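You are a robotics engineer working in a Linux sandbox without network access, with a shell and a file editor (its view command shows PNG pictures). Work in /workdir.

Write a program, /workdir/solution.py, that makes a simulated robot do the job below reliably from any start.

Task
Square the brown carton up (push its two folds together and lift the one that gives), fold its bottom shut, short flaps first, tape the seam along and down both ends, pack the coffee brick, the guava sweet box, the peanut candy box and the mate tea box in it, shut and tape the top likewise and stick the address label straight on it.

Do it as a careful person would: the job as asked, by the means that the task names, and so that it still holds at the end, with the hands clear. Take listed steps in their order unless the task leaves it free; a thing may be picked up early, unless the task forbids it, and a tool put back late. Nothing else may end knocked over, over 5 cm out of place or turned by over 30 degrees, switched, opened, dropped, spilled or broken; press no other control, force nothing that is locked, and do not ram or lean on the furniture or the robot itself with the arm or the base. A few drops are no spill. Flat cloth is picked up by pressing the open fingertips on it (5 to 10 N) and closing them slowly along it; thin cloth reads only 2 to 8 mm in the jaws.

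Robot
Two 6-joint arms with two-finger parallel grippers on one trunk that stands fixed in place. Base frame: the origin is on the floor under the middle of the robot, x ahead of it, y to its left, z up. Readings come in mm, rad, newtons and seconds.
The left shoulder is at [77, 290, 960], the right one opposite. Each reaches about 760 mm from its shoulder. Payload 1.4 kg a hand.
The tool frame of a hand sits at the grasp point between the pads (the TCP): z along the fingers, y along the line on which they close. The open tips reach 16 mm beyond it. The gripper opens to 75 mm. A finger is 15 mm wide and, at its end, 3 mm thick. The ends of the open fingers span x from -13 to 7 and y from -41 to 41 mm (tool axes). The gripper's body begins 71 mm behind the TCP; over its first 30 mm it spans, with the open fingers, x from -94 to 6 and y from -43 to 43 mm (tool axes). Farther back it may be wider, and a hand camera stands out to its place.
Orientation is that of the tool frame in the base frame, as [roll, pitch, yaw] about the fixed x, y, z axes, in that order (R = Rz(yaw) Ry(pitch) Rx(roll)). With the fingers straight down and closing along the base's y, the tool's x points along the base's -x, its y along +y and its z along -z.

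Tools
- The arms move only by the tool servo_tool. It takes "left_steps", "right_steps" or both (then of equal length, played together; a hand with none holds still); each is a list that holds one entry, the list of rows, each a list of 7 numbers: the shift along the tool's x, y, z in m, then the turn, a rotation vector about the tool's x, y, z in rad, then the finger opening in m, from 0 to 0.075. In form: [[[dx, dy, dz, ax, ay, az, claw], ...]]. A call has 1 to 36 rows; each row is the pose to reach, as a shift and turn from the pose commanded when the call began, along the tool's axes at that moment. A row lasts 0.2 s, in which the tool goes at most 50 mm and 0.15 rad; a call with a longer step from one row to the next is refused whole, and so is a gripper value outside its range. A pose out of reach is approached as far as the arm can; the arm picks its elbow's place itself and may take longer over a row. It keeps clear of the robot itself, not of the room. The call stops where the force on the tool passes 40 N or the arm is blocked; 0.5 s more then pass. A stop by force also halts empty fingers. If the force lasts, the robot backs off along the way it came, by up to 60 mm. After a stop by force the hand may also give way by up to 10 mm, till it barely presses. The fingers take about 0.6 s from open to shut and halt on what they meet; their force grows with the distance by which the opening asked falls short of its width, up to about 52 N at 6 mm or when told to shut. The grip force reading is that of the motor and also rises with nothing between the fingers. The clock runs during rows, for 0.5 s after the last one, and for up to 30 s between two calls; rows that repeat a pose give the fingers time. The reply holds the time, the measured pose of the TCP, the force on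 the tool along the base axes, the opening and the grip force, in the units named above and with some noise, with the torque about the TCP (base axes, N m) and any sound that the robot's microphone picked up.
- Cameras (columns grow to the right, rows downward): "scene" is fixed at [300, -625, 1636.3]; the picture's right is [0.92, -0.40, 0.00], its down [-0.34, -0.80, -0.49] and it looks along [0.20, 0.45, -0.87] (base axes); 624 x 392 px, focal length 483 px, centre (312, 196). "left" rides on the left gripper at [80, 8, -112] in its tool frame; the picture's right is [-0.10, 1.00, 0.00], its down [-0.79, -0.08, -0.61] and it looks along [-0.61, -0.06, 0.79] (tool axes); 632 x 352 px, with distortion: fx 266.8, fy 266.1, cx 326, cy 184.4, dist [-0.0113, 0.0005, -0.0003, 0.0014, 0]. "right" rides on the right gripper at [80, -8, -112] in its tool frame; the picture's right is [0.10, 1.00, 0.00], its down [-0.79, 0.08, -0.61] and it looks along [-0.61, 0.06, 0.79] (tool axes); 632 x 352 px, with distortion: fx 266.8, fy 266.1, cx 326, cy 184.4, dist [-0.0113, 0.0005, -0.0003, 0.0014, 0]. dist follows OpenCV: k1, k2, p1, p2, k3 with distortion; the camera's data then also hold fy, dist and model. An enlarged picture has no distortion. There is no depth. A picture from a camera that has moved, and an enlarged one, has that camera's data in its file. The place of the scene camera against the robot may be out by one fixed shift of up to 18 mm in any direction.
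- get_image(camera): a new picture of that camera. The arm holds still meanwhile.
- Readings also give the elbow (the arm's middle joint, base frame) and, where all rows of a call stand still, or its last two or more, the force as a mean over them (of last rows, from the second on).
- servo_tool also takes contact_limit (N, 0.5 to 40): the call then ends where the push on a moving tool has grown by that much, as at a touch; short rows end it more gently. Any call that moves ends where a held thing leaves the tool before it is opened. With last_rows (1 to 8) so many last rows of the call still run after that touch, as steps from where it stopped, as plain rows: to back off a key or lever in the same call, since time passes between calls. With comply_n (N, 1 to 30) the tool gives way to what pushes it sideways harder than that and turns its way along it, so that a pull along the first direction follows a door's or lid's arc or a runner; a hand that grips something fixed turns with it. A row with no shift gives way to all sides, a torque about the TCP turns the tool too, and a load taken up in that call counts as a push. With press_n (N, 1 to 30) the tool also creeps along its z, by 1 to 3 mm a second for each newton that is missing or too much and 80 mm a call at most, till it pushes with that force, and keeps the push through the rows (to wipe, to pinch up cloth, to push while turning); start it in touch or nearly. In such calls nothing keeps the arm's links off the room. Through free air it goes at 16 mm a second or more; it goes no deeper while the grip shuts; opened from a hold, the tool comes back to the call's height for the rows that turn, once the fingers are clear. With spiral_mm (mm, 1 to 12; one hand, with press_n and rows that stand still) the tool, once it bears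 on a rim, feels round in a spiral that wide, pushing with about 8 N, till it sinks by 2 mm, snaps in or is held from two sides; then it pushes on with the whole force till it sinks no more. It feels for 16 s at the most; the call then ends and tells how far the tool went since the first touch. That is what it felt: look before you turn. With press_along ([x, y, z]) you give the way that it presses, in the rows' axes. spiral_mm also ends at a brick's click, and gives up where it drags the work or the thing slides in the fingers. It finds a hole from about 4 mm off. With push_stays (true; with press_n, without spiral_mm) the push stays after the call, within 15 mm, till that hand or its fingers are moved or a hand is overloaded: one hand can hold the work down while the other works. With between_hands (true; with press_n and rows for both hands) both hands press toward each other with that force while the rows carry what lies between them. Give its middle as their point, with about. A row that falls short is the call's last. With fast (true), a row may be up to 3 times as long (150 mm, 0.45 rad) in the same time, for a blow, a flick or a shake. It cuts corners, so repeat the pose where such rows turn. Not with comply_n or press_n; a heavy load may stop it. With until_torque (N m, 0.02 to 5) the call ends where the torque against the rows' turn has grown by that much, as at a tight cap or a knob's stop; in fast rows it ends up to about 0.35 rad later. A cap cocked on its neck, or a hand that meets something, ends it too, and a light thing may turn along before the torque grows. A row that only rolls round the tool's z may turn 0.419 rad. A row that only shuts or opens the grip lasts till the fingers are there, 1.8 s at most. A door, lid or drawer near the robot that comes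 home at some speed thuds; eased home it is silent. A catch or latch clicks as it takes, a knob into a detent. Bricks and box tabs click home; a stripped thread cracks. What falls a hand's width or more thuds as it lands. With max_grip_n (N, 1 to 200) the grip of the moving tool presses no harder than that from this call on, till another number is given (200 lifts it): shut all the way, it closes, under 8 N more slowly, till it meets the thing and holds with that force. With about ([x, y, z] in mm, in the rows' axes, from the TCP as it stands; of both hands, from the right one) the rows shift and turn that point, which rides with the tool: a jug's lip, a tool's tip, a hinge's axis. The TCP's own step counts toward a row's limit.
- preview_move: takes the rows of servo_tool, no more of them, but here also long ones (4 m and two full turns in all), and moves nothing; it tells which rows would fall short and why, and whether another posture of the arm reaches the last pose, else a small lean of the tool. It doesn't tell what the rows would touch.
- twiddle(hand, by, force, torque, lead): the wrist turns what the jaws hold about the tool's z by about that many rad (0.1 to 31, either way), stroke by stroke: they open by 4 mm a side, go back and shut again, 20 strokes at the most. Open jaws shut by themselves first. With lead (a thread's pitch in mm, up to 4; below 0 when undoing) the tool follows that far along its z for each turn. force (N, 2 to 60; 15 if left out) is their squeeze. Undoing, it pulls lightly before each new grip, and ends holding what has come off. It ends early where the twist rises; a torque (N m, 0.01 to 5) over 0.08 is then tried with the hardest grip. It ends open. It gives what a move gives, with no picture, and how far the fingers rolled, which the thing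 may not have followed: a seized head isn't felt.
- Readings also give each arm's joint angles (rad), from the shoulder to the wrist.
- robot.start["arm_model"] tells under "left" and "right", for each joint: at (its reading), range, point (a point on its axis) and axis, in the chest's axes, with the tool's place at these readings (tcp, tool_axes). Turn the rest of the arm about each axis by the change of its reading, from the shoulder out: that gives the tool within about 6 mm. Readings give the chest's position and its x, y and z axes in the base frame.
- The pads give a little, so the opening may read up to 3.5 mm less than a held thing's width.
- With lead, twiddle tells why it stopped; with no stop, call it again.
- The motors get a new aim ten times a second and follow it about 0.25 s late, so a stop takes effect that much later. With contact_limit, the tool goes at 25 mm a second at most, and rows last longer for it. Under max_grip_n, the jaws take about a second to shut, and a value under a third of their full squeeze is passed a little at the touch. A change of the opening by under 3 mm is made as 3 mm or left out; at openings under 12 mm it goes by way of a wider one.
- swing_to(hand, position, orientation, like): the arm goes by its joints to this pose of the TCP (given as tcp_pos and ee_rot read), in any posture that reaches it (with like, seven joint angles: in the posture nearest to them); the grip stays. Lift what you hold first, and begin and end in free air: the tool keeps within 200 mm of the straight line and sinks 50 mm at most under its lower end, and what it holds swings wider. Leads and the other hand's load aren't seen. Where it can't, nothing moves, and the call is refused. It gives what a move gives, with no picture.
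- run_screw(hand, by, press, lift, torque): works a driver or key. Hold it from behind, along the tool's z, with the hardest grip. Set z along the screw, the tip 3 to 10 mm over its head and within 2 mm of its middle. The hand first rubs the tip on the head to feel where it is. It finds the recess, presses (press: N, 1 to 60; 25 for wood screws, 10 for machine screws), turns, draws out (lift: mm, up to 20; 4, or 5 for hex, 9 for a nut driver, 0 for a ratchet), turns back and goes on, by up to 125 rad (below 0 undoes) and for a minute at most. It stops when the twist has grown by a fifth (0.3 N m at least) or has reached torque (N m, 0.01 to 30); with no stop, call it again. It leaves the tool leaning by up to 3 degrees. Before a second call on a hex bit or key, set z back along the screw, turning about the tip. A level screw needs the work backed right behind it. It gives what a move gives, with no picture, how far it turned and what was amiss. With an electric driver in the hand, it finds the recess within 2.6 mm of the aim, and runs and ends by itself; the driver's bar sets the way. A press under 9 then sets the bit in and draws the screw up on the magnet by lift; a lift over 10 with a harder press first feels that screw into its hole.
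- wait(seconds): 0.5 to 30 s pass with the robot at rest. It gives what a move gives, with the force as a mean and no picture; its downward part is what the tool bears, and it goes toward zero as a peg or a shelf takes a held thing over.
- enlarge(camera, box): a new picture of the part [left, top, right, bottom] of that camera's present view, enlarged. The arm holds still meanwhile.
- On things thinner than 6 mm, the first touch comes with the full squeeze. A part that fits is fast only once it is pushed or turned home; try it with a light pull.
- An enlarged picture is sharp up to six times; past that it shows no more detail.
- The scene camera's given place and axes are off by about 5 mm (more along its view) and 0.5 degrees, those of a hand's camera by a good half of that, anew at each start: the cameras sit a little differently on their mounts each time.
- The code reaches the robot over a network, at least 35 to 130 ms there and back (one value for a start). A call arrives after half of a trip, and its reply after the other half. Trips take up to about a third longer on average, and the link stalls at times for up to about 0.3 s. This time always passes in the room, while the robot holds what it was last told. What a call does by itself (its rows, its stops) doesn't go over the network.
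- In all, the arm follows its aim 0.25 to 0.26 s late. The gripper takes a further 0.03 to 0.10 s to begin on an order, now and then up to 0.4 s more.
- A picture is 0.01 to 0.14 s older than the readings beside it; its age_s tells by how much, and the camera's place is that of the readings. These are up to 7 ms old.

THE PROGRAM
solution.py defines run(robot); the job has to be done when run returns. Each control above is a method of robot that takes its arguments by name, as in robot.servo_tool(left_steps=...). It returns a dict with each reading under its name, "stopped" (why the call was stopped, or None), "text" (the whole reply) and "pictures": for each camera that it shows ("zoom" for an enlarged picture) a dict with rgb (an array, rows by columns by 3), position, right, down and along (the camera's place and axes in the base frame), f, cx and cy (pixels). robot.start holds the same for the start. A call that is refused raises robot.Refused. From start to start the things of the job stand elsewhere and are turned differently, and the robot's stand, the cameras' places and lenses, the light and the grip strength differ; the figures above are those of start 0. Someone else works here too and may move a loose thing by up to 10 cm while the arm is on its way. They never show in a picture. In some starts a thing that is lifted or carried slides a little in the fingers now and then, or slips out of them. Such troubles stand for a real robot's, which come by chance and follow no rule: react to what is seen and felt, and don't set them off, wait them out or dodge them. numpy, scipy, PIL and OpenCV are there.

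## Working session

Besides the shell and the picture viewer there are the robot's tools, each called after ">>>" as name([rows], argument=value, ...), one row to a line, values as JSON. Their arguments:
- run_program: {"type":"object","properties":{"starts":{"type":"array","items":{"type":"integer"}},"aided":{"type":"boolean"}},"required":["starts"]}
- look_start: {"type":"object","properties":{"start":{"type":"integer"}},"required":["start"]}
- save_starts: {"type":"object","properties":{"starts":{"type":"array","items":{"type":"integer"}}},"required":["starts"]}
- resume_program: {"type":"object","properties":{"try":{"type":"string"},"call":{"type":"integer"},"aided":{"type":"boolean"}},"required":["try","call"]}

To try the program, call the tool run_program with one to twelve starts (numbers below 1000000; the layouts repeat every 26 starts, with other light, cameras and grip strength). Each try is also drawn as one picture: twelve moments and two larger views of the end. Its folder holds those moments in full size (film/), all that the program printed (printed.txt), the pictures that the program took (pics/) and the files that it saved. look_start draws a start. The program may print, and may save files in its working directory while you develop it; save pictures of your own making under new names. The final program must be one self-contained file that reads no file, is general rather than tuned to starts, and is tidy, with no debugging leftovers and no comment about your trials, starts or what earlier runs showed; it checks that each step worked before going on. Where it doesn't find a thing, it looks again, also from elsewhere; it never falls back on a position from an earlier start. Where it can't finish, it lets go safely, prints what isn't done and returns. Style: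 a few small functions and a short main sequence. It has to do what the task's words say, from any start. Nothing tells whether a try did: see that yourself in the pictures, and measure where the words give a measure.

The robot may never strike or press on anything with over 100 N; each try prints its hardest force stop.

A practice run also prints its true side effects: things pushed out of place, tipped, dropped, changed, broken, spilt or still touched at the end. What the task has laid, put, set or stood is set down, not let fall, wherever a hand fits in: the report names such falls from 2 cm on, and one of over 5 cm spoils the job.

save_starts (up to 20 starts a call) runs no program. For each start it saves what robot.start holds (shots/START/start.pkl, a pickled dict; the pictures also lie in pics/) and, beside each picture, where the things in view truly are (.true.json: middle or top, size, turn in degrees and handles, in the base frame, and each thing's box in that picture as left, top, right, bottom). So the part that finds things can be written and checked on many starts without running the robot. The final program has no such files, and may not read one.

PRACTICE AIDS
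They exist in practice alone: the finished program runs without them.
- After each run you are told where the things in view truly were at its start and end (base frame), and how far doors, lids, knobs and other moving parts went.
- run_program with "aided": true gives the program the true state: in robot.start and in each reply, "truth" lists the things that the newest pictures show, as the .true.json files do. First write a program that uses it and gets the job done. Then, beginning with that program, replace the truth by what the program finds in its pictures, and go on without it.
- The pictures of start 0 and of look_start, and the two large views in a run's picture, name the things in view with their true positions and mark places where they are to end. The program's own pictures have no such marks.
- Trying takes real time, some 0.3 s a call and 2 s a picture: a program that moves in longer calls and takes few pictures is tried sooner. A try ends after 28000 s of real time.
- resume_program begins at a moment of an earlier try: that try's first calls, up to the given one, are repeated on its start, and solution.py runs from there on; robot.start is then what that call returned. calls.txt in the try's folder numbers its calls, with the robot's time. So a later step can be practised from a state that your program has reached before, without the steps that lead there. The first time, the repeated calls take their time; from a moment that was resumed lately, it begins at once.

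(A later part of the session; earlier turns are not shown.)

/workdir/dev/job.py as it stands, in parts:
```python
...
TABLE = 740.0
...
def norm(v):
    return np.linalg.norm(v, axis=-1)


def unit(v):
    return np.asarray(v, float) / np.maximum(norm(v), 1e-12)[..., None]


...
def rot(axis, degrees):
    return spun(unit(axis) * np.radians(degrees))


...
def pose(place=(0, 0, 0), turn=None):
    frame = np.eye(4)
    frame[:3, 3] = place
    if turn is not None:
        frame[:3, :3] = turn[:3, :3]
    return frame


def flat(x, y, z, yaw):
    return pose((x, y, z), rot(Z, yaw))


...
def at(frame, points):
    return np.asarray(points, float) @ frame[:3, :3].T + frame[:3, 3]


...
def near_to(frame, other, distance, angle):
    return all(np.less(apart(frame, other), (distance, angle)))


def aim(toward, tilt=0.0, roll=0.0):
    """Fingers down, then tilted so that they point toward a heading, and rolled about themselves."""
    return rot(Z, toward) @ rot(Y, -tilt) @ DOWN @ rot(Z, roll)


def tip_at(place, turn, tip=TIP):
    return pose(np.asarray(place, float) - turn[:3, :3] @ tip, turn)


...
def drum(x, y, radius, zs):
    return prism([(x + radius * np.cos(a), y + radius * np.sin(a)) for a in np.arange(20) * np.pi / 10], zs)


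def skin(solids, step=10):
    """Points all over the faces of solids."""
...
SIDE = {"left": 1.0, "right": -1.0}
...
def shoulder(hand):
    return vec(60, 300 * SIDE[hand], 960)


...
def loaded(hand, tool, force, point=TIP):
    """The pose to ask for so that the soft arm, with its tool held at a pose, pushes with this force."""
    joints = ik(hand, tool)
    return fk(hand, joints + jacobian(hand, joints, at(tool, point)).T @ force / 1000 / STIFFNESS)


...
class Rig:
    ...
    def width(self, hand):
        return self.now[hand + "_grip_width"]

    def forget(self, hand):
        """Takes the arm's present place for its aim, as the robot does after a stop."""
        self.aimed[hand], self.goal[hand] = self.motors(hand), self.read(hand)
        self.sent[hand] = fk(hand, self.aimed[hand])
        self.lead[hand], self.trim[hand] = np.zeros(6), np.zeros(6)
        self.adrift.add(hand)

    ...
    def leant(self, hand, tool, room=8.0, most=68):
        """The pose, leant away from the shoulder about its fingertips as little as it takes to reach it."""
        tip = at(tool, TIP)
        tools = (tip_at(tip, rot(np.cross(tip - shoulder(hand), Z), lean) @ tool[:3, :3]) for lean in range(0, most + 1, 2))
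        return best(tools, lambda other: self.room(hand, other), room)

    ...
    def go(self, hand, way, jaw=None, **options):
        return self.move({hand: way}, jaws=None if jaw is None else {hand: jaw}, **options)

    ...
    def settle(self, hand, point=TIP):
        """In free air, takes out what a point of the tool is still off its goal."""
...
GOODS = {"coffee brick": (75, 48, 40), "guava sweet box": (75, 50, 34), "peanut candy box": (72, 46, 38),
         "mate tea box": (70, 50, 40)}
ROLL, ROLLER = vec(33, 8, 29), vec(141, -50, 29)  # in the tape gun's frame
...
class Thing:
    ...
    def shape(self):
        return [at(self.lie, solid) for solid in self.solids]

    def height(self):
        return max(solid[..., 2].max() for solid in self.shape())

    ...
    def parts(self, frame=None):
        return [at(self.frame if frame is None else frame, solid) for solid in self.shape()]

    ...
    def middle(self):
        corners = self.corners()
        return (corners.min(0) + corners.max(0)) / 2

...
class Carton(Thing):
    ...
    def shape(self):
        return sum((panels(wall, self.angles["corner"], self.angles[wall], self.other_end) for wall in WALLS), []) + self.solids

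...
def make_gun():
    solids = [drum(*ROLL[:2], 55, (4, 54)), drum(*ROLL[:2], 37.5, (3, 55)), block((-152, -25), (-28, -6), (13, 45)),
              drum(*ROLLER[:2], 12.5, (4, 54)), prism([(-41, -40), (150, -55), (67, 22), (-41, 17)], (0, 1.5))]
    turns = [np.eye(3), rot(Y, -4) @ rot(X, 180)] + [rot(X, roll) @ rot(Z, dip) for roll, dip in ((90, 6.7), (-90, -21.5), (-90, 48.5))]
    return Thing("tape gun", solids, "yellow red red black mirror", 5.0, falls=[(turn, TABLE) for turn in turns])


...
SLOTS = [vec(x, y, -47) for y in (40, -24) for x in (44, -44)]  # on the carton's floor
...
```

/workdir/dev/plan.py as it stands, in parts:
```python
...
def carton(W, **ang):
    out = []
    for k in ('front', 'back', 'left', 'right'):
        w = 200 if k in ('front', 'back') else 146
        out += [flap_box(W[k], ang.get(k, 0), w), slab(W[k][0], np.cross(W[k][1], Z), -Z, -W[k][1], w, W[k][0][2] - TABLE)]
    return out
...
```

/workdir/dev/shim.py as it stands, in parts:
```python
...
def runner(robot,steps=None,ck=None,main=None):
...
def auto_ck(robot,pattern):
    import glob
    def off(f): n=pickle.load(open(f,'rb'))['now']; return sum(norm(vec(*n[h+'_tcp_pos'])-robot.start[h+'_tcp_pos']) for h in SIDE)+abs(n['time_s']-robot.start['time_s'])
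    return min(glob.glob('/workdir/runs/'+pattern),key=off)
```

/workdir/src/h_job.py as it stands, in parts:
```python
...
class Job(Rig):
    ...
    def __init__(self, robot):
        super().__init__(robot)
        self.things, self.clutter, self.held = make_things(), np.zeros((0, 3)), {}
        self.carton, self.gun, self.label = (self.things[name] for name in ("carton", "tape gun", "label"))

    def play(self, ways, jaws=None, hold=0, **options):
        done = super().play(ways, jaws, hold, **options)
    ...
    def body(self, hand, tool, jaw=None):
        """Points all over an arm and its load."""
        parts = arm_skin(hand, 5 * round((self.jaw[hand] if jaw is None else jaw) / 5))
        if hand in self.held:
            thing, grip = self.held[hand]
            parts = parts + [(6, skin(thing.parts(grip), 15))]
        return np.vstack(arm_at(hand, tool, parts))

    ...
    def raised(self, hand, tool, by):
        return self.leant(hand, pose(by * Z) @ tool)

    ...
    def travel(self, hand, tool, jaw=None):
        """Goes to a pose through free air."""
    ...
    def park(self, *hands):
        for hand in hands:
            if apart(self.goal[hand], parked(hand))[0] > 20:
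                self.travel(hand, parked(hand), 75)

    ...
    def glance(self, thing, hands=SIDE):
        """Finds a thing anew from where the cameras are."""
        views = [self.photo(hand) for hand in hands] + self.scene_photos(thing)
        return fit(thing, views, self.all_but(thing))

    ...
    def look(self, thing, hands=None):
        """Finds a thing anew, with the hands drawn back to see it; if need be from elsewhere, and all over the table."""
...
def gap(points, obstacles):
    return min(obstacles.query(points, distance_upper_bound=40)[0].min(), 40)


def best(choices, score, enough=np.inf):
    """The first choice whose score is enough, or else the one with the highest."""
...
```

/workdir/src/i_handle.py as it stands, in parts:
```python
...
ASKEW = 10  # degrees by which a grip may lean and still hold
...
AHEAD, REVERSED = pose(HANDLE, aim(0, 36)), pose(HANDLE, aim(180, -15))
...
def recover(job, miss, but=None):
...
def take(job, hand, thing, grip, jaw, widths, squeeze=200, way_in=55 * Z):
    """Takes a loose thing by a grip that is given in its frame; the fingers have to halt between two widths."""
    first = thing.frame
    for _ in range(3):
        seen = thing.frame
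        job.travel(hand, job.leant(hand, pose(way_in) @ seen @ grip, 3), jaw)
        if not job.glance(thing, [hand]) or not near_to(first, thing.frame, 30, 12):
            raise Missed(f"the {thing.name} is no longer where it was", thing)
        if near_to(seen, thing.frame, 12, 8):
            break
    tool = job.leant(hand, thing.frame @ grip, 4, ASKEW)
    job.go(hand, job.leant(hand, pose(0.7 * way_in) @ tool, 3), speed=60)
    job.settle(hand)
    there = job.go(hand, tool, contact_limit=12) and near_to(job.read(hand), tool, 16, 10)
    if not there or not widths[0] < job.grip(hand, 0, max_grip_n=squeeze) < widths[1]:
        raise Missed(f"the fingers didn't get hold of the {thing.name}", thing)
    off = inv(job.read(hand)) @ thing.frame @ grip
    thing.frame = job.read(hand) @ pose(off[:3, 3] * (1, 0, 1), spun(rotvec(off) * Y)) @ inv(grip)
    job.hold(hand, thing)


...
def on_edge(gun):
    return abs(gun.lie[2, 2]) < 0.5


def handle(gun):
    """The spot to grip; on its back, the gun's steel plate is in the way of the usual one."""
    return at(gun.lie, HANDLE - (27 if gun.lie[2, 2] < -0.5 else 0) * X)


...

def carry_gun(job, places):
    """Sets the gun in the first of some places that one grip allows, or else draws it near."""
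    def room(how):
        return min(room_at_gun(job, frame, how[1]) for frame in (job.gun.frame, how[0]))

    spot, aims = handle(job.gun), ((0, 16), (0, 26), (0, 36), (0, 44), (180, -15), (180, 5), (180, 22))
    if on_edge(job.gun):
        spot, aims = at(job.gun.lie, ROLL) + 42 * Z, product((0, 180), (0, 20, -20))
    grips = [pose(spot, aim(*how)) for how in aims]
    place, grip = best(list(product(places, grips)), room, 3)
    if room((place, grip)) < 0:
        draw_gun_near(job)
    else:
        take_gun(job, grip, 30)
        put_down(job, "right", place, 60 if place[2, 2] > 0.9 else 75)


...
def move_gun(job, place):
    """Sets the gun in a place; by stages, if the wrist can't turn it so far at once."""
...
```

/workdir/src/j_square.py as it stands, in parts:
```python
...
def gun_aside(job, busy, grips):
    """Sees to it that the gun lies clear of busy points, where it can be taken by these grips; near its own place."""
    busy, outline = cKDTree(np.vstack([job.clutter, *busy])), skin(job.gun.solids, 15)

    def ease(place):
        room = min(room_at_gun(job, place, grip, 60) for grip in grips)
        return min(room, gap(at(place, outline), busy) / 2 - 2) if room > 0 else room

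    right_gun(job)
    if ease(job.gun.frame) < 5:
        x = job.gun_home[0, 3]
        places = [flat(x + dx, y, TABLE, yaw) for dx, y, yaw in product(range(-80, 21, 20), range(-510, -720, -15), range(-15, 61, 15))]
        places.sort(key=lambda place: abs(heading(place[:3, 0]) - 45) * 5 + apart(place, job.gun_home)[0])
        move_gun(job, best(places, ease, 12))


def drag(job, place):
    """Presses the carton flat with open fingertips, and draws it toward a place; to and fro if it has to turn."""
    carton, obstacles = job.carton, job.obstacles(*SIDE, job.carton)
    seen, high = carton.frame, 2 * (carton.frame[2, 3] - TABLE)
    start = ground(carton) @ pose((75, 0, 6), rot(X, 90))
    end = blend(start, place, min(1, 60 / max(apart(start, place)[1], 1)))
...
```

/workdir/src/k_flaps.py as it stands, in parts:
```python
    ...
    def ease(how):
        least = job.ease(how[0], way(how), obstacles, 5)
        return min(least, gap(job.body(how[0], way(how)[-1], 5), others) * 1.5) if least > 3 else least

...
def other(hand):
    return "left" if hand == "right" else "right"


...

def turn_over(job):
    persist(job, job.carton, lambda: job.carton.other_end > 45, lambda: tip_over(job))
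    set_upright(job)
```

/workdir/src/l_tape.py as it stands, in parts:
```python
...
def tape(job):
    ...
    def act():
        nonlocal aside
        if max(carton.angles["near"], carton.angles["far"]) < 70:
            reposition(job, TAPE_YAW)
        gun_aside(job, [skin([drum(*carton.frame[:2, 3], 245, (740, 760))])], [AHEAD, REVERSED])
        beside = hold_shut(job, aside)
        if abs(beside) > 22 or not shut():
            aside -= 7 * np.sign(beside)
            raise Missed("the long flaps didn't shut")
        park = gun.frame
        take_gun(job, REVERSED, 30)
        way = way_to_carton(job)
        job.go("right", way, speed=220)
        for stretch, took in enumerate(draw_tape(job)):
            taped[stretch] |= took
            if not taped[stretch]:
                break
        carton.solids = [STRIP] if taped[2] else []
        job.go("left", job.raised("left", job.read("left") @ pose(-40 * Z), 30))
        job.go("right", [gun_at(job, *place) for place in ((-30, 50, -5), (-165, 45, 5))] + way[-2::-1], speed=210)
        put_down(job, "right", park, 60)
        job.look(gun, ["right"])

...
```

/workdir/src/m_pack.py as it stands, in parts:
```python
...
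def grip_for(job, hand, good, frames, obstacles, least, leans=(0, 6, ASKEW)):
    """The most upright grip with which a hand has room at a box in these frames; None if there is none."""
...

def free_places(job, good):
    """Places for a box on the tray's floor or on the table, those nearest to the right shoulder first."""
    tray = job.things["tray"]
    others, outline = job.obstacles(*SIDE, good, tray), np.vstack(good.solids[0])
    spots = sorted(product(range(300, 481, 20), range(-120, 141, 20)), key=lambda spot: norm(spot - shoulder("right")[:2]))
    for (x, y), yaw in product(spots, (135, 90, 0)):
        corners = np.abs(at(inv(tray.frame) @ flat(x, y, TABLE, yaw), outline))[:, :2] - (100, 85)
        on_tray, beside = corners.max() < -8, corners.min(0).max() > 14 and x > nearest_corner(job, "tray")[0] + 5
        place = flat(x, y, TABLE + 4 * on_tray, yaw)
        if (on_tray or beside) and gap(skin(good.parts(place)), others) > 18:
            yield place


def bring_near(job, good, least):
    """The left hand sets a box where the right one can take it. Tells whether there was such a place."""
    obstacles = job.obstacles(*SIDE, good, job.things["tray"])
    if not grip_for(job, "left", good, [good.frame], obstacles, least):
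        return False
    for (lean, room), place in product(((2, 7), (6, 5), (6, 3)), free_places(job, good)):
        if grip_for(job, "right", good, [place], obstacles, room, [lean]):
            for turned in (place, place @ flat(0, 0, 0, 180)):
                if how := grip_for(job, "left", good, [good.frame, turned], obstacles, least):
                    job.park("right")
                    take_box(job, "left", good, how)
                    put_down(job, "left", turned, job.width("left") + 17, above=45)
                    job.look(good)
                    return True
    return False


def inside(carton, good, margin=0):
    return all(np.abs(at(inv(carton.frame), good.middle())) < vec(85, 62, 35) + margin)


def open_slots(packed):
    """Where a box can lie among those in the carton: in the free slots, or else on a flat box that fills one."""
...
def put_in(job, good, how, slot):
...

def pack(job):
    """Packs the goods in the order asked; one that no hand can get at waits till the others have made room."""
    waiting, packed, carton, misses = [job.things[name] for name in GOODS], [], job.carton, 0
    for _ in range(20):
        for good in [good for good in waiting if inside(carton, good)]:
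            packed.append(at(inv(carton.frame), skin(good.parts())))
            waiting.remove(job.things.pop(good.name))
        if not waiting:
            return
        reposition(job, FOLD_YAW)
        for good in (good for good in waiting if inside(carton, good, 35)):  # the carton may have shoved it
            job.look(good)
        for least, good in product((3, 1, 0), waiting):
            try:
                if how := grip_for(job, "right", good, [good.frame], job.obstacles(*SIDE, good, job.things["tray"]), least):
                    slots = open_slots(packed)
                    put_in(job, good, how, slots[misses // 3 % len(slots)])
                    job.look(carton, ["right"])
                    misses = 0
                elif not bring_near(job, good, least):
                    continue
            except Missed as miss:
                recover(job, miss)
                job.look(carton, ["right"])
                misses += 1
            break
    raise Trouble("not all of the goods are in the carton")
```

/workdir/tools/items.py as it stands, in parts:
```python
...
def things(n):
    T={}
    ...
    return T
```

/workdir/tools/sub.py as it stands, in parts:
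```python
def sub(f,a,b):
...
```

```bash
cd /workdir/tools && python3 - <<'E'
from sub import sub
sub('src/h_job.py',"""        self.carton, self.gun, self.label = (self.things[name] for name in ("carton", "tape gun", "label"))
""","""        self.carton, self.gun, self.label = (self.things[name] for name in ("carton", "tape gun", "label"))
        self.last_missed = np.eye(4)  # where a thing was not seen from close by
""")
sub('src/i_handle.py',"""        if not job.glance(thing, [hand]) or not near_to(first, thing.frame, 30, 12):
            raise Missed""","""        if near_to(first, job.last_missed, 12, 8):  # it was found there again, so the view from here is poor
            break
        if not job.glance(thing, [hand]) or not near_to(first, thing.frame, 30, 12):
            job.last_missed = first
            raise Missed""")
sub('src/i_handle.py',"""    tool = job.leant(hand, thing.frame @ grip, 4, ASKEW)
    job.go(hand, job.leant(hand, pose(0.7""","""    tool, job.last_missed = job.leant(hand, thing.frame @ grip, 4, ASKEW), np.eye(4)
    job.go(hand, job.leant(hand, pose(0.7""")
sub('src/i_handle.py',"""def carry_gun(job, places):
""",'''def gun_grips(job):
    """On the handle; or, if the gun stands on its edge, across the roll and clear of what sticks up."""
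    gun = job.gun
    if not on_edge(gun):
        return [pose(handle(gun), aim(*how)) for how in ((0, 16), (0, 26), (0, 36), (0, 44), (180, -15), (180, 5), (180, 22))]
    obstacles = cKDTree(skin(gun.parts()[2:4] + job.carton.parts()))
    grips = [pose(at(gun.lie, ROLL), aim(*how)) @ pose(-42 * Z) for how in product((0, 180), (0, 20, -20, 40, -40))]
    gaps = [gap(job.body("right", gun.frame @ grip, 75), obstacles) for grip in grips]
    return [grip for grip, clear in zip(grips, gaps) if clear >= min(12, max(gaps))]


def carry_gun(job, places):
''')
sub('src/i_handle.py',"""    spot, aims = handle(job.gun), ((0, 16), (0, 26), (0, 36), (0, 44), (180, -15), (180, 5), (180, 22))
    if on_edge(job.gun):
        spot, aims = at(job.gun.lie, ROLL) + 42 * Z, product((0, 180), (0, 20, -20))
    grips = [pose(spot, aim(*how)) for how in aims]
    place, grip = best(list(product(places, grips)), room, 3)
""","""    place, grip = best(list(product(places, gun_grips(job))), room, 3)
""")
sub('src/j_square.py',"""        move_gun(job, best(places, ease, 12))

""",'''        move_gun(job, best(places, ease, 12))


def gun_at_hand(job):
    """The gun lies ready for taping, with room round the carton."""
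    gun_aside(job, [skin([drum(*job.carton.frame[:2, 3], 245, (TABLE, TABLE + 20))])], [AHEAD, REVERSED])

''')
sub('src/l_tape.py',"""        gun_aside(job, [skin([drum(*carton.frame[:2, 3], 245, (740, 760))])], [AHEAD, REVERSED])
""","""        gun_at_hand(job)
""")
sub('src/k_flaps.py',"""def turn_over(job):
""","""def turn_over(job):
    gun_at_hand(job)
""")
sub('src/m_pack.py','''def free_places(job, good):
    """Places for a box on the tray's floor or on the table, those nearest to the right shoulder first."""
    tray = job.things["tray"]
    others, outline = job.obstacles(*SIDE, good, tray), np.vstack(good.solids[0])
    spots = sorted(product(range(300, 481, 20), range(-120, 141, 20)), key=lambda spot: norm(spot - shoulder("right")[:2]))
    for (x, y), yaw in product(spots, (135, 90, 0)):
''','''def free_places(job, good, spots, yaws):
    """Those of some places where a box has room, on the tray's floor or on the table."""
    tray = job.things["tray"]
    others, outline = job.obstacles(*SIDE, good, tray), np.vstack(good.shape()[0])
    for (x, y), yaw in product(spots, yaws):
''')
sub('src/m_pack.py',"""    for (lean, room), place in product(((2, 7), (6, 5), (6, 3)), free_places(job, good)):
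""","""    spots = sorted(product(range(300, 481, 20), range(-120, 141, 20)), key=lambda spot: norm(spot - shoulder("right")[:2]))
    for (lean, room), place in product(((2, 7), (6, 5), (6, 3)), free_places(job, good, spots, (135, 90, 0))):
""")
sub('src/m_pack.py',"""def inside(carton, good, margin=0):
""",'''def draw_out(job, good):
    """The fingertips drag a box from where it has fallen to where it can be gripped."""
    obstacles, top = job.obstacles(*SIDE, good, job.things["tray"]), at(good.frame, good.height() * Z)
    pulls = [rot(Z, way) @ (-length * X) for length in (35, 60) for way in sorted(range(-150, 181, 30), key=abs)]
    places = free_places(job, good, [(top + pull)[:2] for pull in pulls], [good.yaw()])
    place = next((place for place in places if any(grip_for(job, hand, good, [place], obstacles, 3) for hand in SIDE)), None)
    pull = (35 * unit(job.things["tray"].middle() - top) if place is None else place[:3, 3] - top) * (1, 1, 0)

    def way(hand, toward, tilt):
        tool = job.leant(hand, tip_at(top + 8 * unit(pull), aim(toward, tilt)))
        return [job.leant(hand, pose(shift) @ tool, 3) for shift in (25 * Z + pull, 12 * Z, 0 * Z, pull)]

    hows = product(SIDE, range(0, 360, 45), (0, 30, -30))
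    hand, *how = best(hows, lambda how: job.ease(how[0], way(*how), obstacles, 10), 5)
    tools = way(hand, *how)
    job.park(other(hand))
    job.travel(hand, job.raised(hand, tools[0], 30), 10)
    job.go(hand, tools[:2], speed=60)
    job.settle(hand)
    job.go(hand, [loaded(hand, tool, -6 * Z) for tool in tools[2:]] + [job.raised(hand, tools[0], 30)], speed=40)
    good.upset = True
    job.look(good)


def inside(carton, good, margin=0):
''')
sub('src/m_pack.py','''def pack(job):
    """Packs the goods in the order asked; one that no hand can get at waits till the others have made room."""
''','''def pack_next(job, waiting, slot):
    """Packs the first of the goods that a hand can get at, or brings it within reach."""
    for least, good in product((3, 1, 0), waiting):
        if how := grip_for(job, "right", good, [good.frame], job.obstacles(*SIDE, good, job.things["tray"]), least):
            put_in(job, good, how, slot)
            job.look(job.carton, ["right"])
            return
        if bring_near(job, good, least):
            return
    draw_out(job, waiting[0])


def pack(job):
''')
sub('src/m_pack.py','''            waiting.remove(job.things.pop(good.name))
''','''            waiting.remove(job.things.pop(good.name))
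            misses = 0
''')
sub('src/m_pack.py','''        for least, good in product((3, 1, 0), waiting):
            try:
                if how := grip_for(job, "right", good, [good.frame], job.obstacles(*SIDE, good, job.things["tray"]), least):
                    slots = open_slots(packed)
                    put_in(job, good, how, slots[misses // 3 % len(slots)])
                    job.look(carton, ["right"])
                    misses = 0
                elif not bring_near(job, good, least):
                    continue
            except Missed as miss:
                recover(job, miss)
                job.look(carton, ["right"])
                misses += 1
            break
''','''        try:
            slots = open_slots(packed)
            pack_next(job, waiting, slots[misses // 3 % len(slots)])
        except Missed as miss:
            recover(job, miss)
            job.look(carton, ["right"])
            misses += 1
''')
sub('src/m_pack.py',"for _ in range(20):","for _ in range(30):")
E
python3 build.py; cat ../dev/runner.py; sed -n 1,200p ../dev/shim.py | grep -n -A42 "^def runner"; cat drypack.py
```

```text
import sys; sys.path.insert(0,'/workdir/dev')
from shim import *
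OPT.update(truth=False,gun=False)
def run(robot): runner(robot, range(0,10))
179:def runner(robot,steps=None,ck=None,main=None):
180-    g=Dev(robot,ck); t=time.time()
181-    try:
182-        for i in steps if steps is not None else ():
183-            if DRY: log('>>',i)
184-            (aided_ready if i==0 and OPT['truth'] else STEPS[i][1])(g); g.save(str(i))
185-        if main: main(g)
186-    except Exception: log(traceback.format_exc()[-700:])
187-    log('real %.0f s, sim %.0f s, %d calls'%(time.time()-t,g.now['time_s'],g.n))
188-def auto_ck(robot,pattern):
189-    import glob
190-    def off(f): n=pickle.load(open(f,'rb'))['now']; return sum(norm(vec(*n[h+'_tcp_pos'])-robot.start[h+'_tcp_pos']) for h in SIDE)+abs(n['time_s']-robot.start['time_s'])
191-    return min(glob.glob('/workdir/runs/'+pattern),key=off)
import sys; sys.path.insert(0,'/workdir/tools')
from draw import *
import job as J
ob,op=J.bring_near,J.put_in
def b(g,good,l):
    t=time.time(); f=I(good.frame[:2,3]); r=ob(g,good,l); out.append(f'{good.name[:3]}{f}->{I(good.frame[:3,3])}y{good.yaw():.0f} {time.time()-t:.0f}s' if r else good.name[:3]+' NO'); return r
def p(g,good,how,slot): out.append(f'{good.name[:3].upper()}{how}'); return op(g,good,how,slot)
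J.bring_near,J.put_in=b,p
for n in map(int,sys.argv[1:]):
    g=fresh(n); c=standing(g,-80); c.other_end=90; c.frame=c.placed(*station(g,-80)); out=[]
    try: pack(g)
    except Trouble as e: out.append('FAIL')
    print(n,*out[:12],flush=True)
```

```bash
cd /workdir && cat > solution.py <<'E'
import sys; sys.path.insert(0,'/workdir/dev')
from shim import *
OPT.update(truth=False,gun=False)
def run(robot):
    ck=auto_ck(robot,'108_start6[47]/ck_[24].pkl'); n=int(ck[-5])
    runner(robot, range(n+1,{2:5,4:6}[n]), ck)
E
```

```text
(no output)
```

>>> resume_program(try="108_start64", call=410, aided=true)

```text
start 64: the program ran to its end; ended at 918 s after 3 calls; force stops 0; side effects: none; picture: runs/109_start64/film.png
truly, at the start (base frame, mm): brown carton middle [474.0, -240.0, 742.0], turned -76.0 degrees; coffee brick middle [414.0, 108.0, 764.0], turned -88.0 degrees; brown carton inside top [430.0, -251.0, 818.0], turned -76.0 degrees; guava sweet box middle [414.0, 8.0, 761.0], turned -93.0 degrees; peanut candy box middle [500.0, 108.0, 763.0], turned -91.0 degrees; mate tea box middle [500.0, 8.0, 764.0], turned -87.0 degrees; address label middle [608.0, 33.0, 815.0], turned -85.0 degrees; brown carton left bottom flap middle [385.0, -237.0, 748.0], turned to 0.0 degrees (shut 90.0, open 0.0); brown carton front bottom flap middle [387.0, -262.0, 742.0], turned to 0.0 degrees (shut 90.0, open 0.0); brown carton left wall middle [467.0, -216.0, 748.0], turned to 2.0 degrees (shut 90.0, open 0.0); brown carton back bottom flap middle [424.0, -407.0, 751.0], turned to 0.0 degrees (shut 90.0, open 0.0); brown carton left top flap middle [550.0, -195.0, 748.0], turned to 0.0 degrees (shut 90.0, open 0.0); brown carton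 front top flap middle [560.0, -218.0, 742.0], turned to 0.0 degrees (shut 90.0, open 0.0); brown carton back wall middle [510.0, -386.0, 751.0], turned to 178.0 degrees (shut 90.0, open 0.0); brown carton back top flap middle [597.0, -364.0, 751.0], turned to 0.0 degrees (shut 90.0, open 0.0); pantry tray middle [457.0, 58.0, 746.0], turned -90.0 degrees
truly, at the end (base frame, mm): brown carton middle [525.0, -205.0, 792.0], turned -88.0 degrees; coffee brick middle [414.0, 108.0, 764.0], turned -88.0 degrees; guava sweet box middle [414.0, 8.0, 761.0], turned -93.0 degrees; peanut candy box middle [500.0, 108.0, 763.0], turned -91.0 degrees; mate tea box middle [500.0, 8.0, 764.0], turned -87.0 degrees; address label middle [608.0, 33.0, 815.0], turned -85.0 degrees; pantry tray middle [457.0, 58.0, 746.0], turned -90.0 degrees; brown carton left wall middle [444.0, -110.0, 792.0], turned to 87.4 degrees (shut 90.0, open 0.0); brown carton left top flap middle [444.0, -110.0, 877.0], turned to -0.0 degrees (shut 90.0, open 0.0); brown carton left bottom flap middle [447.0, -148.0, 746.0], turned to 89.9 degrees (shut 90.0, open 0.0); label feeder middle [641.0, 36.0, 777.0], turned -85.0 degrees; brown carton back wall middle [371.0, -218.0, 792.0], turned to 92.6 degrees (shut 90.0, open 0.0); brown carton back top flap middle [372.0, -218.0, 881.0], turned to 1.2 degrees (shut 90.0, open 0.0); brown carton back bottom flap middle [410.0, -217.0, 742.0], turned to 90.3 degrees (shut 90.0, open 0.0); brown carton front bottom flap middle [487.0, -207.0, 742.0], turned to 90.2 degrees (shut 90.0, open 0.0); brown carton front top flap middle [525.0, -205.0, 881.0], turned to -0.2 degrees (shut 90.0, open 0.0)
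truly, parts that move: brown carton left bottom flap turns from 90 (shut) to 0 (open) degrees: 0 at the start, 0 to 130.8 on the way, 89.9 at the end; brown carton front bottom flap turns from 90 (shut) to 0 (open) degrees: 0 at the start, -2 to 90.3 on the way, 90.2 at the end; brown carton left wall turns from 90 (shut) to 0 (open) degrees: 2 at the start, 2 to 135 on the way, 87.4 at the end; brown carton back bottom flap turns from 90 (shut) to 0 (open) degrees: 0 at the start, -8.1 to 90.3 on the way, 90.3 at the end; brown carton left top flap turns from 90 (shut) to 0 (open) degrees: 0 at the start, 0 to 0 on the way, -0 at the end; brown carton front top flap turns from 90 (shut) to 0 (open) degrees: 0 at the start, -12.9 to 5 on the way, -0.2 at the end; brown carton back wall turns from 90 (shut) to 0 (open) degrees: 178 at the start, 45 to 178 on the way, 92.6 at the end; brown carton back top flap turns from 90 (shut) to 0 (open) degrees: 0 at the start, -4.5 to 4.5 on the way, 1.2 at the end
```

>>> resume_program(try="108_start67", call=251, aided=true)

```text
start 67: the program ran to its end; ended at 594 s after 9 calls; force stops 0; side effects: wj carton back bottom is still touched; wj carton front bottom is still touched; picture: runs/110_start67/film.png
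truly, at the start (base frame, mm): brown carton middle [434.0, -167.0, 742.0], turned -65.0 degrees; coffee brick middle [369.0, 164.0, 764.0], turned -95.0 degrees; brown carton inside top [394.0, -186.0, 818.0], turned -65.0 degrees; guava sweet box middle [357.0, 65.0, 761.0], turned -100.0 degrees; peanut candy box middle [454.0, 153.0, 763.0], turned -98.0 degrees; mate tea box middle [442.0, 54.0, 764.0], turned -94.0 degrees; address label middle [560.0, 72.0, 815.0], turned -83.0 degrees; brown carton left bottom flap middle [347.0, -180.0, 748.0], turned to 0.0 degrees (shut 90.0, open 0.0); brown carton front bottom flap middle [354.0, -205.0, 742.0], turned to 0.0 degrees (shut 90.0, open 0.0); brown carton left wall middle [423.0, -144.0, 748.0], turned to 2.0 degrees (shut 90.0, open 0.0); pantry tray middle [406.0, 109.0, 746.0], turned -97.0 degrees; brown carton left top flap middle [500.0, -108.0, 748.0], turned to 0.0 degrees (shut 90.0, open 0.0); brown carton front top flap middle [515.0, -129.0, 742.0], turned to 0.0 degrees (shut 90.0, open 0.0); brown carton back bottom flap middle [417.0, -340.0, 751.0], turned to 0.0 degrees (shut 90.0, open 0.0); brown carton back wall middle [498.0, -303.0, 751.0], turned to 178.0 degrees (shut 90.0, open 0.0); brown carton right bottom flap middle [431.0, -362.0, 744.0], turned to -0.0 degrees (shut 90.0, open 0.0)
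truly, at the end (base frame, mm): brown carton middle [376.0, -269.0, 866.0], turned -48.0 degrees; coffee brick middle [369.0, 164.0, 764.0], turned -95.0 degrees; brown carton inside top [433.0, -218.0, 911.0], turned -48.0 degrees; guava sweet box middle [357.0, 65.0, 761.0], turned -100.0 degrees; peanut candy box middle [454.0, 153.0, 763.0], turned -98.0 degrees; mate tea box middle [442.0, 54.0, 764.0], turned -94.0 degrees; address label middle [560.0, 72.0, 815.0], turned -83.0 degrees; brown carton left bottom flap middle [391.0, -173.0, 913.0], turned to 90.0 degrees (shut 90.0, open 0.0); brown carton front bottom flap middle [405.0, -244.0, 917.0], turned to 90.3 degrees (shut 90.0, open 0.0); brown carton back bottom flap middle [465.0, -196.0, 917.0], turned to 90.3 degrees (shut 90.0, open 0.0); brown carton left wall middle [367.0, -144.0, 866.0], turned to 87.8 degrees (shut 90.0, open 0.0); red tape gun middle [521.0, -555.0, 769.0], turned 29.0 degrees; brown carton right bottom flap middle [479.0, -266.0, 913.0], turned to 90.0 degrees (shut 90.0, open 0.0); brown carton back wall middle [494.0, -170.0, 866.0], turned to 92.2 degrees (shut 90.0, open 0.0); brown carton right wall middle [503.0, -295.0, 866.0], turned to 87.8 degrees (shut 90.0, open 0.0); brown carton left top flap middle [367.0, -145.0, 782.0], turned to 1.3 degrees (shut 90.0, open 0.0)
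truly, parts that move: brown carton left bottom flap turns from 90 (shut) to 0 (open) degrees: 0 at the start, 0 to 125.1 on the way, 90 at the end; brown carton front bottom flap turns from 90 (shut) to 0 (open) degrees: 0 at the start, -1.5 to 90.3 on the way, 90.3 at the end; brown carton left wall turns from 90 (shut) to 0 (open) degrees: 2 at the start, 2 to 135 on the way, 87.8 at the end; brown carton left top flap turns from 90 (shut) to 0 (open) degrees: 0 at the start, 0 to 1.5 on the way, 1.3 at the end; brown carton front top flap turns from 90 (shut) to 0 (open) degrees: 0 at the start, 0 to 1.8 on the way, 1.2 at the end; brown carton back bottom flap turns from 90 (shut) to 0 (open) degrees: 0 at the start, -11.9 to 90.3 on the way, 90.3 at the end; brown carton back wall turns from 90 (shut) to 0 (open) degrees: 178 at the start, 45 to 178 on the way, 92.2 at the end; brown carton right bottom flap turns from 90 (shut) to 0 (open) degrees: -0 at the start, -0.1 to 131.8 on the way, 90 at the end
```

```bash
cd /workdir && tail -3 runs/109_start64/log.txt | cut -c1-200; echo "Dev.last_missed=np.eye(4)" >> dev/shim.py; rm -rf runs/109_* runs/110_*
```

```text
AttributeError: 'Dev' object has no attribute 'last_missed'

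real 16 s, sim 918 s, 413 calls
```

>>> resume_program(try="108_start64", call=410, aided=true)

```text
start 64: the program ran to its end; ended at 1180 s after 136 calls; force stops 0; side effects: none; picture: runs/111_start64/film.png
truly, at the start (base frame, mm): brown carton middle [474.0, -240.0, 742.0], turned -76.0 degrees; coffee brick middle [414.0, 108.0, 764.0], turned -88.0 degrees; brown carton inside top [430.0, -251.0, 818.0], turned -76.0 degrees; guava sweet box middle [414.0, 8.0, 761.0], turned -93.0 degrees; peanut candy box middle [500.0, 108.0, 763.0], turned -91.0 degrees; mate tea box middle [500.0, 8.0, 764.0], turned -87.0 degrees; address label middle [608.0, 33.0, 815.0], turned -85.0 degrees; brown carton left bottom flap middle [385.0, -237.0, 748.0], turned to 0.0 degrees (shut 90.0, open 0.0); brown carton front bottom flap middle [387.0, -262.0, 742.0], turned to 0.0 degrees (shut 90.0, open 0.0); brown carton left wall middle [467.0, -216.0, 748.0], turned to 2.0 degrees (shut 90.0, open 0.0); brown carton back bottom flap middle [424.0, -407.0, 751.0], turned to 0.0 degrees (shut 90.0, open 0.0); brown carton left top flap middle [550.0, -195.0, 748.0], turned to 0.0 degrees (shut 90.0, open 0.0); brown carton front top flap middle [560.0, -218.0, 742.0], turned to 0.0 degrees (shut 90.0, open 0.0); brown carton back wall middle [510.0, -386.0, 751.0], turned to 178.0 degrees (shut 90.0, open 0.0); brown carton back top flap middle [597.0, -364.0, 751.0], turned to 0.0 degrees (shut 90.0, open 0.0); pantry tray middle [457.0, 58.0, 746.0], turned -90.0 degrees
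truly, at the end (base frame, mm): brown carton middle [508.0, -204.0, 792.0], turned -85.0 degrees; coffee brick middle [468.0, -159.0, 767.0], turned 100.0 degrees; brown carton inside top [431.0, -210.0, 748.0], turned -85.0 degrees; guava sweet box middle [474.0, -252.0, 764.0], turned -86.0 degrees; peanut candy box middle [415.0, -258.0, 766.0], turned -84.0 degrees; mate tea box middle [407.0, -164.0, 767.0], turned 97.0 degrees; address label middle [608.0, 33.0, 815.0], turned -85.0 degrees; brown carton right top flap middle [440.0, -315.0, 877.0], turned to 0.0 degrees (shut 90.0, open 0.0); brown carton back top flap middle [354.0, -222.0, 881.0], turned to -1.5 degrees (shut 90.0, open 0.0); brown carton right wall middle [440.0, -315.0, 792.0], turned to 87.4 degrees (shut 90.0, open 0.0); brown carton back wall middle [355.0, -222.0, 792.0], turned to 92.6 degrees (shut 90.0, open 0.0); brown carton front top flap middle [508.0, -204.0, 881.0], turned to -0.7 degrees (shut 90.0, open 0.0); brown carton right bottom flap middle [435.0, -277.0, 746.0], turned to 89.9 degrees (shut 90.0, open 0.0); brown carton left top flap middle [423.0, -112.0, 877.0], turned to 0.0 degrees (shut 90.0, open 0.0); brown carton back bottom flap middle [393.0, -219.0, 742.0], turned to 90.2 degrees (shut 90.0, open 0.0); brown carton front bottom flap middle [470.0, -207.0, 742.0], turned to 90.2 degrees (shut 90.0, open 0.0)
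truly, parts that move: brown carton left bottom flap turns from 90 (shut) to 0 (open) degrees: 0 at the start, 0 to 89.9 on the way, 89.9 at the end; brown carton front bottom flap turns from 90 (shut) to 0 (open) degrees: 0 at the start, 0 to 90.2 on the way, 90.2 at the end; brown carton left wall turns from 90 (shut) to 0 (open) degrees: 2 at the start, 2 to 87.4 on the way, 87.4 at the end; brown carton back bottom flap turns from 90 (shut) to 0 (open) degrees: 0 at the start, 0 to 90.3 on the way, 90.2 at the end; brown carton left top flap turns from 90 (shut) to 0 (open) degrees: 0 at the start, -1.8 to 1.5 on the way, 0 at the end; brown carton front top flap turns from 90 (shut) to 0 (open) degrees: 0 at the start, -1.2 to 1.9 on the way, -0.7 at the end; brown carton back wall turns from 90 (shut) to 0 (open) degrees: 178 at the start, 92.6 to 178 on the way, 92.6 at the end; brown carton back top flap turns from 90 (shut) to 0 (open) degrees: 0 at the start, -1.5 to 1.2 on the way, -1.5 at the end
```

>>> resume_program(try="108_start67", call=251, aided=true)

```text
start 67: the program ran to its end; ended at 784 s after 90 calls; force stops 0; side effects: none; picture: runs/112_start67/film.png
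truly, at the start (base frame, mm): brown carton middle [434.0, -167.0, 742.0], turned -65.0 degrees; coffee brick middle [369.0, 164.0, 764.0], turned -95.0 degrees; brown carton inside top [394.0, -186.0, 818.0], turned -65.0 degrees; guava sweet box middle [357.0, 65.0, 761.0], turned -100.0 degrees; peanut candy box middle [454.0, 153.0, 763.0], turned -98.0 degrees; mate tea box middle [442.0, 54.0, 764.0], turned -94.0 degrees; address label middle [560.0, 72.0, 815.0], turned -83.0 degrees; brown carton left bottom flap middle [347.0, -180.0, 748.0], turned to 0.0 degrees (shut 90.0, open 0.0); brown carton front bottom flap middle [354.0, -205.0, 742.0], turned to 0.0 degrees (shut 90.0, open 0.0); brown carton left wall middle [423.0, -144.0, 748.0], turned to 2.0 degrees (shut 90.0, open 0.0); pantry tray middle [406.0, 109.0, 746.0], turned -97.0 degrees; brown carton left top flap middle [500.0, -108.0, 748.0], turned to 0.0 degrees (shut 90.0, open 0.0); brown carton front top flap middle [515.0, -129.0, 742.0], turned to 0.0 degrees (shut 90.0, open 0.0); brown carton back bottom flap middle [417.0, -340.0, 751.0], turned to 0.0 degrees (shut 90.0, open 0.0); brown carton back wall middle [498.0, -303.0, 751.0], turned to 178.0 degrees (shut 90.0, open 0.0); brown carton right bottom flap middle [431.0, -362.0, 744.0], turned to -0.0 degrees (shut 90.0, open 0.0)
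truly, at the end (base frame, mm): brown carton middle [496.0, -212.0, 792.0], turned -89.0 degrees; coffee brick middle [369.0, 164.0, 764.0], turned -95.0 degrees; brown carton inside top [419.0, -214.0, 748.0], turned -89.0 degrees; guava sweet box middle [357.0, 65.0, 761.0], turned -100.0 degrees; peanut candy box middle [454.0, 153.0, 763.0], turned -98.0 degrees; mate tea box middle [442.0, 54.0, 764.0], turned -94.0 degrees; address label middle [560.0, 72.0, 815.0], turned -83.0 degrees; brown carton left top flap middle [416.0, -115.0, 877.0], turned to 1.2 degrees (shut 90.0, open 0.0); brown carton right top flap middle [421.0, -318.0, 877.0], turned to 0.0 degrees (shut 90.0, open 0.0); brown carton back top flap middle [343.0, -221.0, 881.0], turned to 1.2 degrees (shut 90.0, open 0.0); brown carton right wall middle [421.0, -318.0, 792.0], turned to 87.8 degrees (shut 90.0, open 0.0); brown carton left wall middle [416.0, -115.0, 792.0], turned to 87.8 degrees (shut 90.0, open 0.0); brown carton front top flap middle [495.0, -212.0, 881.0], turned to 0.5 degrees (shut 90.0, open 0.0); brown carton back wall middle [342.0, -221.0, 792.0], turned to 92.2 degrees (shut 90.0, open 0.0); brown carton right bottom flap middle [419.0, -280.0, 746.0], turned to 89.9 degrees (shut 90.0, open 0.0); brown carton left bottom flap middle [419.0, -153.0, 746.0], turned to 89.9 degrees (shut 90.0, open 0.0)
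truly, parts that move: brown carton left bottom flap turns from 90 (shut) to 0 (open) degrees: 0 at the start, 0 to 90 on the way, 89.9 at the end; brown carton front bottom flap turns from 90 (shut) to 0 (open) degrees: 0 at the start, 0 to 90.3 on the way, 90.2 at the end; brown carton left wall turns from 90 (shut) to 0 (open) degrees: 2 at the start, 2 to 87.9 on the way, 87.8 at the end; brown carton left top flap turns from 90 (shut) to 0 (open) degrees: 0 at the start, 0 to 1.3 on the way, 1.2 at the end; brown carton front top flap turns from 90 (shut) to 0 (open) degrees: 0 at the start, -12 to 1.2 on the way, 0.5 at the end; brown carton back bottom flap turns from 90 (shut) to 0 (open) degrees: 0 at the start, 0 to 90.3 on the way, 90.3 at the end; brown carton back wall turns from 90 (shut) to 0 (open) degrees: 178 at the start, 92.1 to 178 on the way, 92.2 at the end; brown carton right bottom flap turns from 90 (shut) to 0 (open) degrees: -0 at the start, -0 to 90 on the way, 89.9 at the end
```

```bash
cd /workdir && rm -rf runs/111_* runs/112_*; cat > solution.py <<'E'
import sys; sys.path.insert(0,'/workdir/dev')
from shim import *
import job as J
OPT.update(truth=False,gun=False)
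def gun(g):
    g.gun.falls=make_gun().falls; g.gun.upset=True; g.look(g.gun); J.gun_at_hand(g)
def box(g):
    g.now=g.robot.start
    for h in SIDE: g.forget(h); g.jaw[h]=g.width(h)
    for n in list(GOODS)[:3]: g.things.pop(n)
    m=g.things['mate tea box']; m.frame=flat(552,26,743.5,129); g.look(m); g.look(g.carton,['right'])
    for _ in range(5):
        if inside(g.carton,m): break
        try: J.pack_next(g,[m],SLOTS[3])
        except Missed as e: J.recover(g,e)
def run(robot):
    t=robot.start['time_s']
    if t>1370: runner(robot,(),'/workdir/runs/108_start64/ck_4.pkl',box)
    else: runner(robot,(),auto_ck(robot,'108_start67/ck_[36].pkl'),gun)
E
grep -n -A12 "^class Dev" dev/shim.py; sed -n '556p' runs/108_start67/calls.txt
```

```text
87:class Dev(job.Job):
88-    def __init__(s,robot,ck=None):
89-        s.n=0; s.k=0; s.truth={}; s.mem={}; G[0]=s
90-        if ck: s.__dict__.update(pickle.load(open(ck,'rb'))); s.robot=robot; s.now=robot.start
91-        else: super().__init__(robot)
92-        s.take(robot.start)
93-    def take(s,r):
94-        for t in r.get('truth',[]) or []: s.truth[t['name'].replace('brown carton ','')]=dict(t,n=s.n)
95-    def call(s,name,**a):
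96-        r=super().call(name,**a); s.n+=1; s.take(r); s.sounds=getattr(s,'sounds',[])+r.get('heard','').replace(',',' ').split()
97-        for line in r['text'].split('\n'):
98-            if name not in('get_image','enlarge') and line and not re.match(r"(stops so far|heard: (rip|snap)|time_s|left_|right_|chest|(left|right) joints allow)",line): log('  #',s.n,s.where(),line[:170])
99-        return r
556 1294.8 s enlarge
```

>>> resume_program(try="108_start64", call=643, aided=true)

```text
start 64: the program ran to its end; ended at 1566 s after 81 calls; force stops 0; side effects: wj peanut was dropped, not set down; peanut candy box was let fall 27 cm into its place; picture: runs/113_start64/film.png
truly, at the start (base frame, mm): brown carton middle [474.0, -240.0, 742.0], turned -76.0 degrees; coffee brick middle [414.0, 108.0, 764.0], turned -88.0 degrees; brown carton inside top [430.0, -251.0, 818.0], turned -76.0 degrees; guava sweet box middle [414.0, 8.0, 761.0], turned -93.0 degrees; peanut candy box middle [500.0, 108.0, 763.0], turned -91.0 degrees; mate tea box middle [500.0, 8.0, 764.0], turned -87.0 degrees; address label middle [608.0, 33.0, 815.0], turned -85.0 degrees; brown carton left bottom flap middle [385.0, -237.0, 748.0], turned to 0.0 degrees (shut 90.0, open 0.0); brown carton front bottom flap middle [387.0, -262.0, 742.0], turned to 0.0 degrees (shut 90.0, open 0.0); brown carton left wall middle [467.0, -216.0, 748.0], turned to 2.0 degrees (shut 90.0, open 0.0); brown carton back bottom flap middle [424.0, -407.0, 751.0], turned to 0.0 degrees (shut 90.0, open 0.0); brown carton left top flap middle [550.0, -195.0, 748.0], turned to 0.0 degrees (shut 90.0, open 0.0); brown carton front top flap middle [560.0, -218.0, 742.0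], turned to 0.0 degrees (shut 90.0, open 0.0); brown carton back wall middle [510.0, -386.0, 751.0], turned to 178.0 degrees (shut 90.0, open 0.0); brown carton back top flap middle [597.0, -364.0, 751.0], turned to 0.0 degrees (shut 90.0, open 0.0); pantry tray middle [457.0, 58.0, 746.0], turned -90.0 degrees
truly, at the end (base frame, mm): brown carton middle [507.0, -202.0, 792.0], turned -86.0 degrees; guava sweet box middle [471.0, -253.0, 764.0], turned -88.0 degrees; peanut candy box middle [374.0, -8.0, 763.0], turned -73.0 degrees; mate tea box middle [426.0, 39.0, 764.0], turned -56.0 degrees; address label middle [608.0, 33.0, 815.0], turned -85.0 degrees; pantry tray middle [423.0, 39.0, 746.0], turned -86.0 degrees; brown carton left top flap middle [423.0, -111.0, 877.0], turned to 1.2 degrees (shut 90.0, open 0.0); brown carton left wall middle [423.0, -110.0, 792.0], turned to 87.4 degrees (shut 90.0, open 0.0); label feeder middle [641.0, 36.0, 777.0], turned -85.0 degrees; brown carton left bottom flap middle [427.0, -148.0, 746.0], turned to 89.9 degrees (shut 90.0, open 0.0); brown carton right top flap middle [439.0, -313.0, 877.0], turned to 0.0 degrees (shut 90.0, open 0.0); brown carton front top flap middle [507.0, -202.0, 881.0], turned to -0.4 degrees (shut 90.0, open 0.0); brown carton back top flap middle [354.0, -220.0, 881.0], turned to -0.5 degrees (shut 90.0, open 0.0); red tape gun middle [438.0, -593.0, 769.0], turned 44.0 degrees; brown carton front bottom flap middle [469.0, -205.0, 742.0], turned to 90.2 degrees (shut 90.0, open 0.0); brown carton back wall middle [354.0, -220.0, 792.0], turned to 92.6 degrees (shut 90.0, open 0.0)
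truly, parts that move: brown carton left bottom flap turns from 90 (shut) to 0 (open) degrees: 0 at the start, 0 to 89.9 on the way, 89.9 at the end; brown carton front bottom flap turns from 90 (shut) to 0 (open) degrees: 0 at the start, 0 to 90.2 on the way, 90.2 at the end; brown carton left wall turns from 90 (shut) to 0 (open) degrees: 2 at the start, 2 to 87.4 on the way, 87.4 at the end; brown carton back bottom flap turns from 90 (shut) to 0 (open) degrees: 0 at the start, 0 to 90.3 on the way, 90.2 at the end; brown carton left top flap turns from 90 (shut) to 0 (open) degrees: 0 at the start, -1.1 to 1.5 on the way, 1.2 at the end; brown carton front top flap turns from 90 (shut) to 0 (open) degrees: 0 at the start, -0.8 to 2.3 on the way, -0.4 at the end; brown carton back wall turns from 90 (shut) to 0 (open) degrees: 178 at the start, 92.6 to 178 on the way, 92.6 at the end; brown carton back top flap turns from 90 (shut) to 0 (open) degrees: 0 at the start, -0.5 to 1.2 on the way, -0.5 at the end
Once more, as the mate tea box is no longer where it was.
Once more, as the mate tea box is no longer where it was.
Once more, as the mate tea box is no longer where it was.
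Once more, as the fingers didn't get hold of the mate tea box.
```

>>> resume_program(try="108_start67", call=333, aided=true)

```text
start 67: the program ran to its end; ended at 897 s after 50 calls; force stops 0; side effects: none; picture: runs/114_start67/film.png
truly, at the start (base frame, mm): brown carton middle [434.0, -167.0, 742.0], turned -65.0 degrees; coffee brick middle [369.0, 164.0, 764.0], turned -95.0 degrees; brown carton inside top [394.0, -186.0, 818.0], turned -65.0 degrees; guava sweet box middle [357.0, 65.0, 761.0], turned -100.0 degrees; peanut candy box middle [454.0, 153.0, 763.0], turned -98.0 degrees; mate tea box middle [442.0, 54.0, 764.0], turned -94.0 degrees; address label middle [560.0, 72.0, 815.0], turned -83.0 degrees; brown carton left bottom flap middle [347.0, -180.0, 748.0], turned to 0.0 degrees (shut 90.0, open 0.0); brown carton front bottom flap middle [354.0, -205.0, 742.0], turned to 0.0 degrees (shut 90.0, open 0.0); brown carton left wall middle [423.0, -144.0, 748.0], turned to 2.0 degrees (shut 90.0, open 0.0); pantry tray middle [406.0, 109.0, 746.0], turned -97.0 degrees; brown carton left top flap middle [500.0, -108.0, 748.0], turned to 0.0 degrees (shut 90.0, open 0.0); brown carton front top flap middle [515.0, -129.0, 742.0], turned to 0.0 degrees (shut 90.0, open 0.0); brown carton back bottom flap middle [417.0, -340.0, 751.0], turned to 0.0 degrees (shut 90.0, open 0.0); brown carton back wall middle [498.0, -303.0, 751.0], turned to 178.0 degrees (shut 90.0, open 0.0); brown carton right bottom flap middle [431.0, -362.0, 744.0], turned to -0.0 degrees (shut 90.0, open 0.0)
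truly, at the end (base frame, mm): brown carton middle [380.0, -258.0, 866.0], turned -46.0 degrees; coffee brick middle [369.0, 164.0, 764.0], turned -95.0 degrees; brown carton inside top [435.0, -205.0, 911.0], turned -46.0 degrees; guava sweet box middle [357.0, 65.0, 761.0], turned -100.0 degrees; peanut candy box middle [454.0, 153.0, 763.0], turned -98.0 degrees; mate tea box middle [442.0, 54.0, 764.0], turned -94.0 degrees; address label middle [560.0, 72.0, 815.0], turned -83.0 degrees; red tape gun middle [477.0, -563.0, 769.0], turned 44.0 degrees; brown carton right wall middle [507.0, -281.0, 866.0], turned to 87.8 degrees (shut 90.0, open 0.0); brown carton right bottom flap middle [482.0, -253.0, 913.0], turned to 90.0 degrees (shut 90.0, open 0.0); brown carton front bottom flap middle [407.0, -232.0, 917.0], turned to 90.3 degrees (shut 90.0, open 0.0); brown carton front top flap middle [380.0, -258.0, 778.0], turned to 0.2 degrees (shut 90.0, open 0.0); brown carton right top flap middle [507.0, -281.0, 782.0], turned to 0.0 degrees (shut 90.0, open 0.0); brown carton back bottom flap middle [467.0, -183.0, 917.0], turned to 90.3 degrees (shut 90.0, open 0.0)
truly, parts that move: brown carton left bottom flap turns from 90 (shut) to 0 (open) degrees: 0 at the start, 0 to 90 on the way, 90 at the end; brown carton front bottom flap turns from 90 (shut) to 0 (open) degrees: 0 at the start, 0 to 90.3 on the way, 90.3 at the end; brown carton left wall turns from 90 (shut) to 0 (open) degrees: 2 at the start, 2 to 87.9 on the way, 87.8 at the end; brown carton left top flap turns from 90 (shut) to 0 (open) degrees: 0 at the start, 0 to 1.3 on the way, 1.3 at the end; brown carton front top flap turns from 90 (shut) to 0 (open) degrees: 0 at the start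, 0 to 1.2 on the way, 0.2 at the end; brown carton back bottom flap turns from 90 (shut) to 0 (open) degrees: 0 at the start, 0 to 90.3 on the way, 90.3 at the end; brown carton back wall turns from 90 (shut) to 0 (open) degrees: 178 at the start, 92.1 to 178 on the way, 92.2 at the end; brown carton right bottom flap turns from 90 (shut) to 0 (open) degrees: -0 at the start, -0 to 90 on the way, 90 at the end
```

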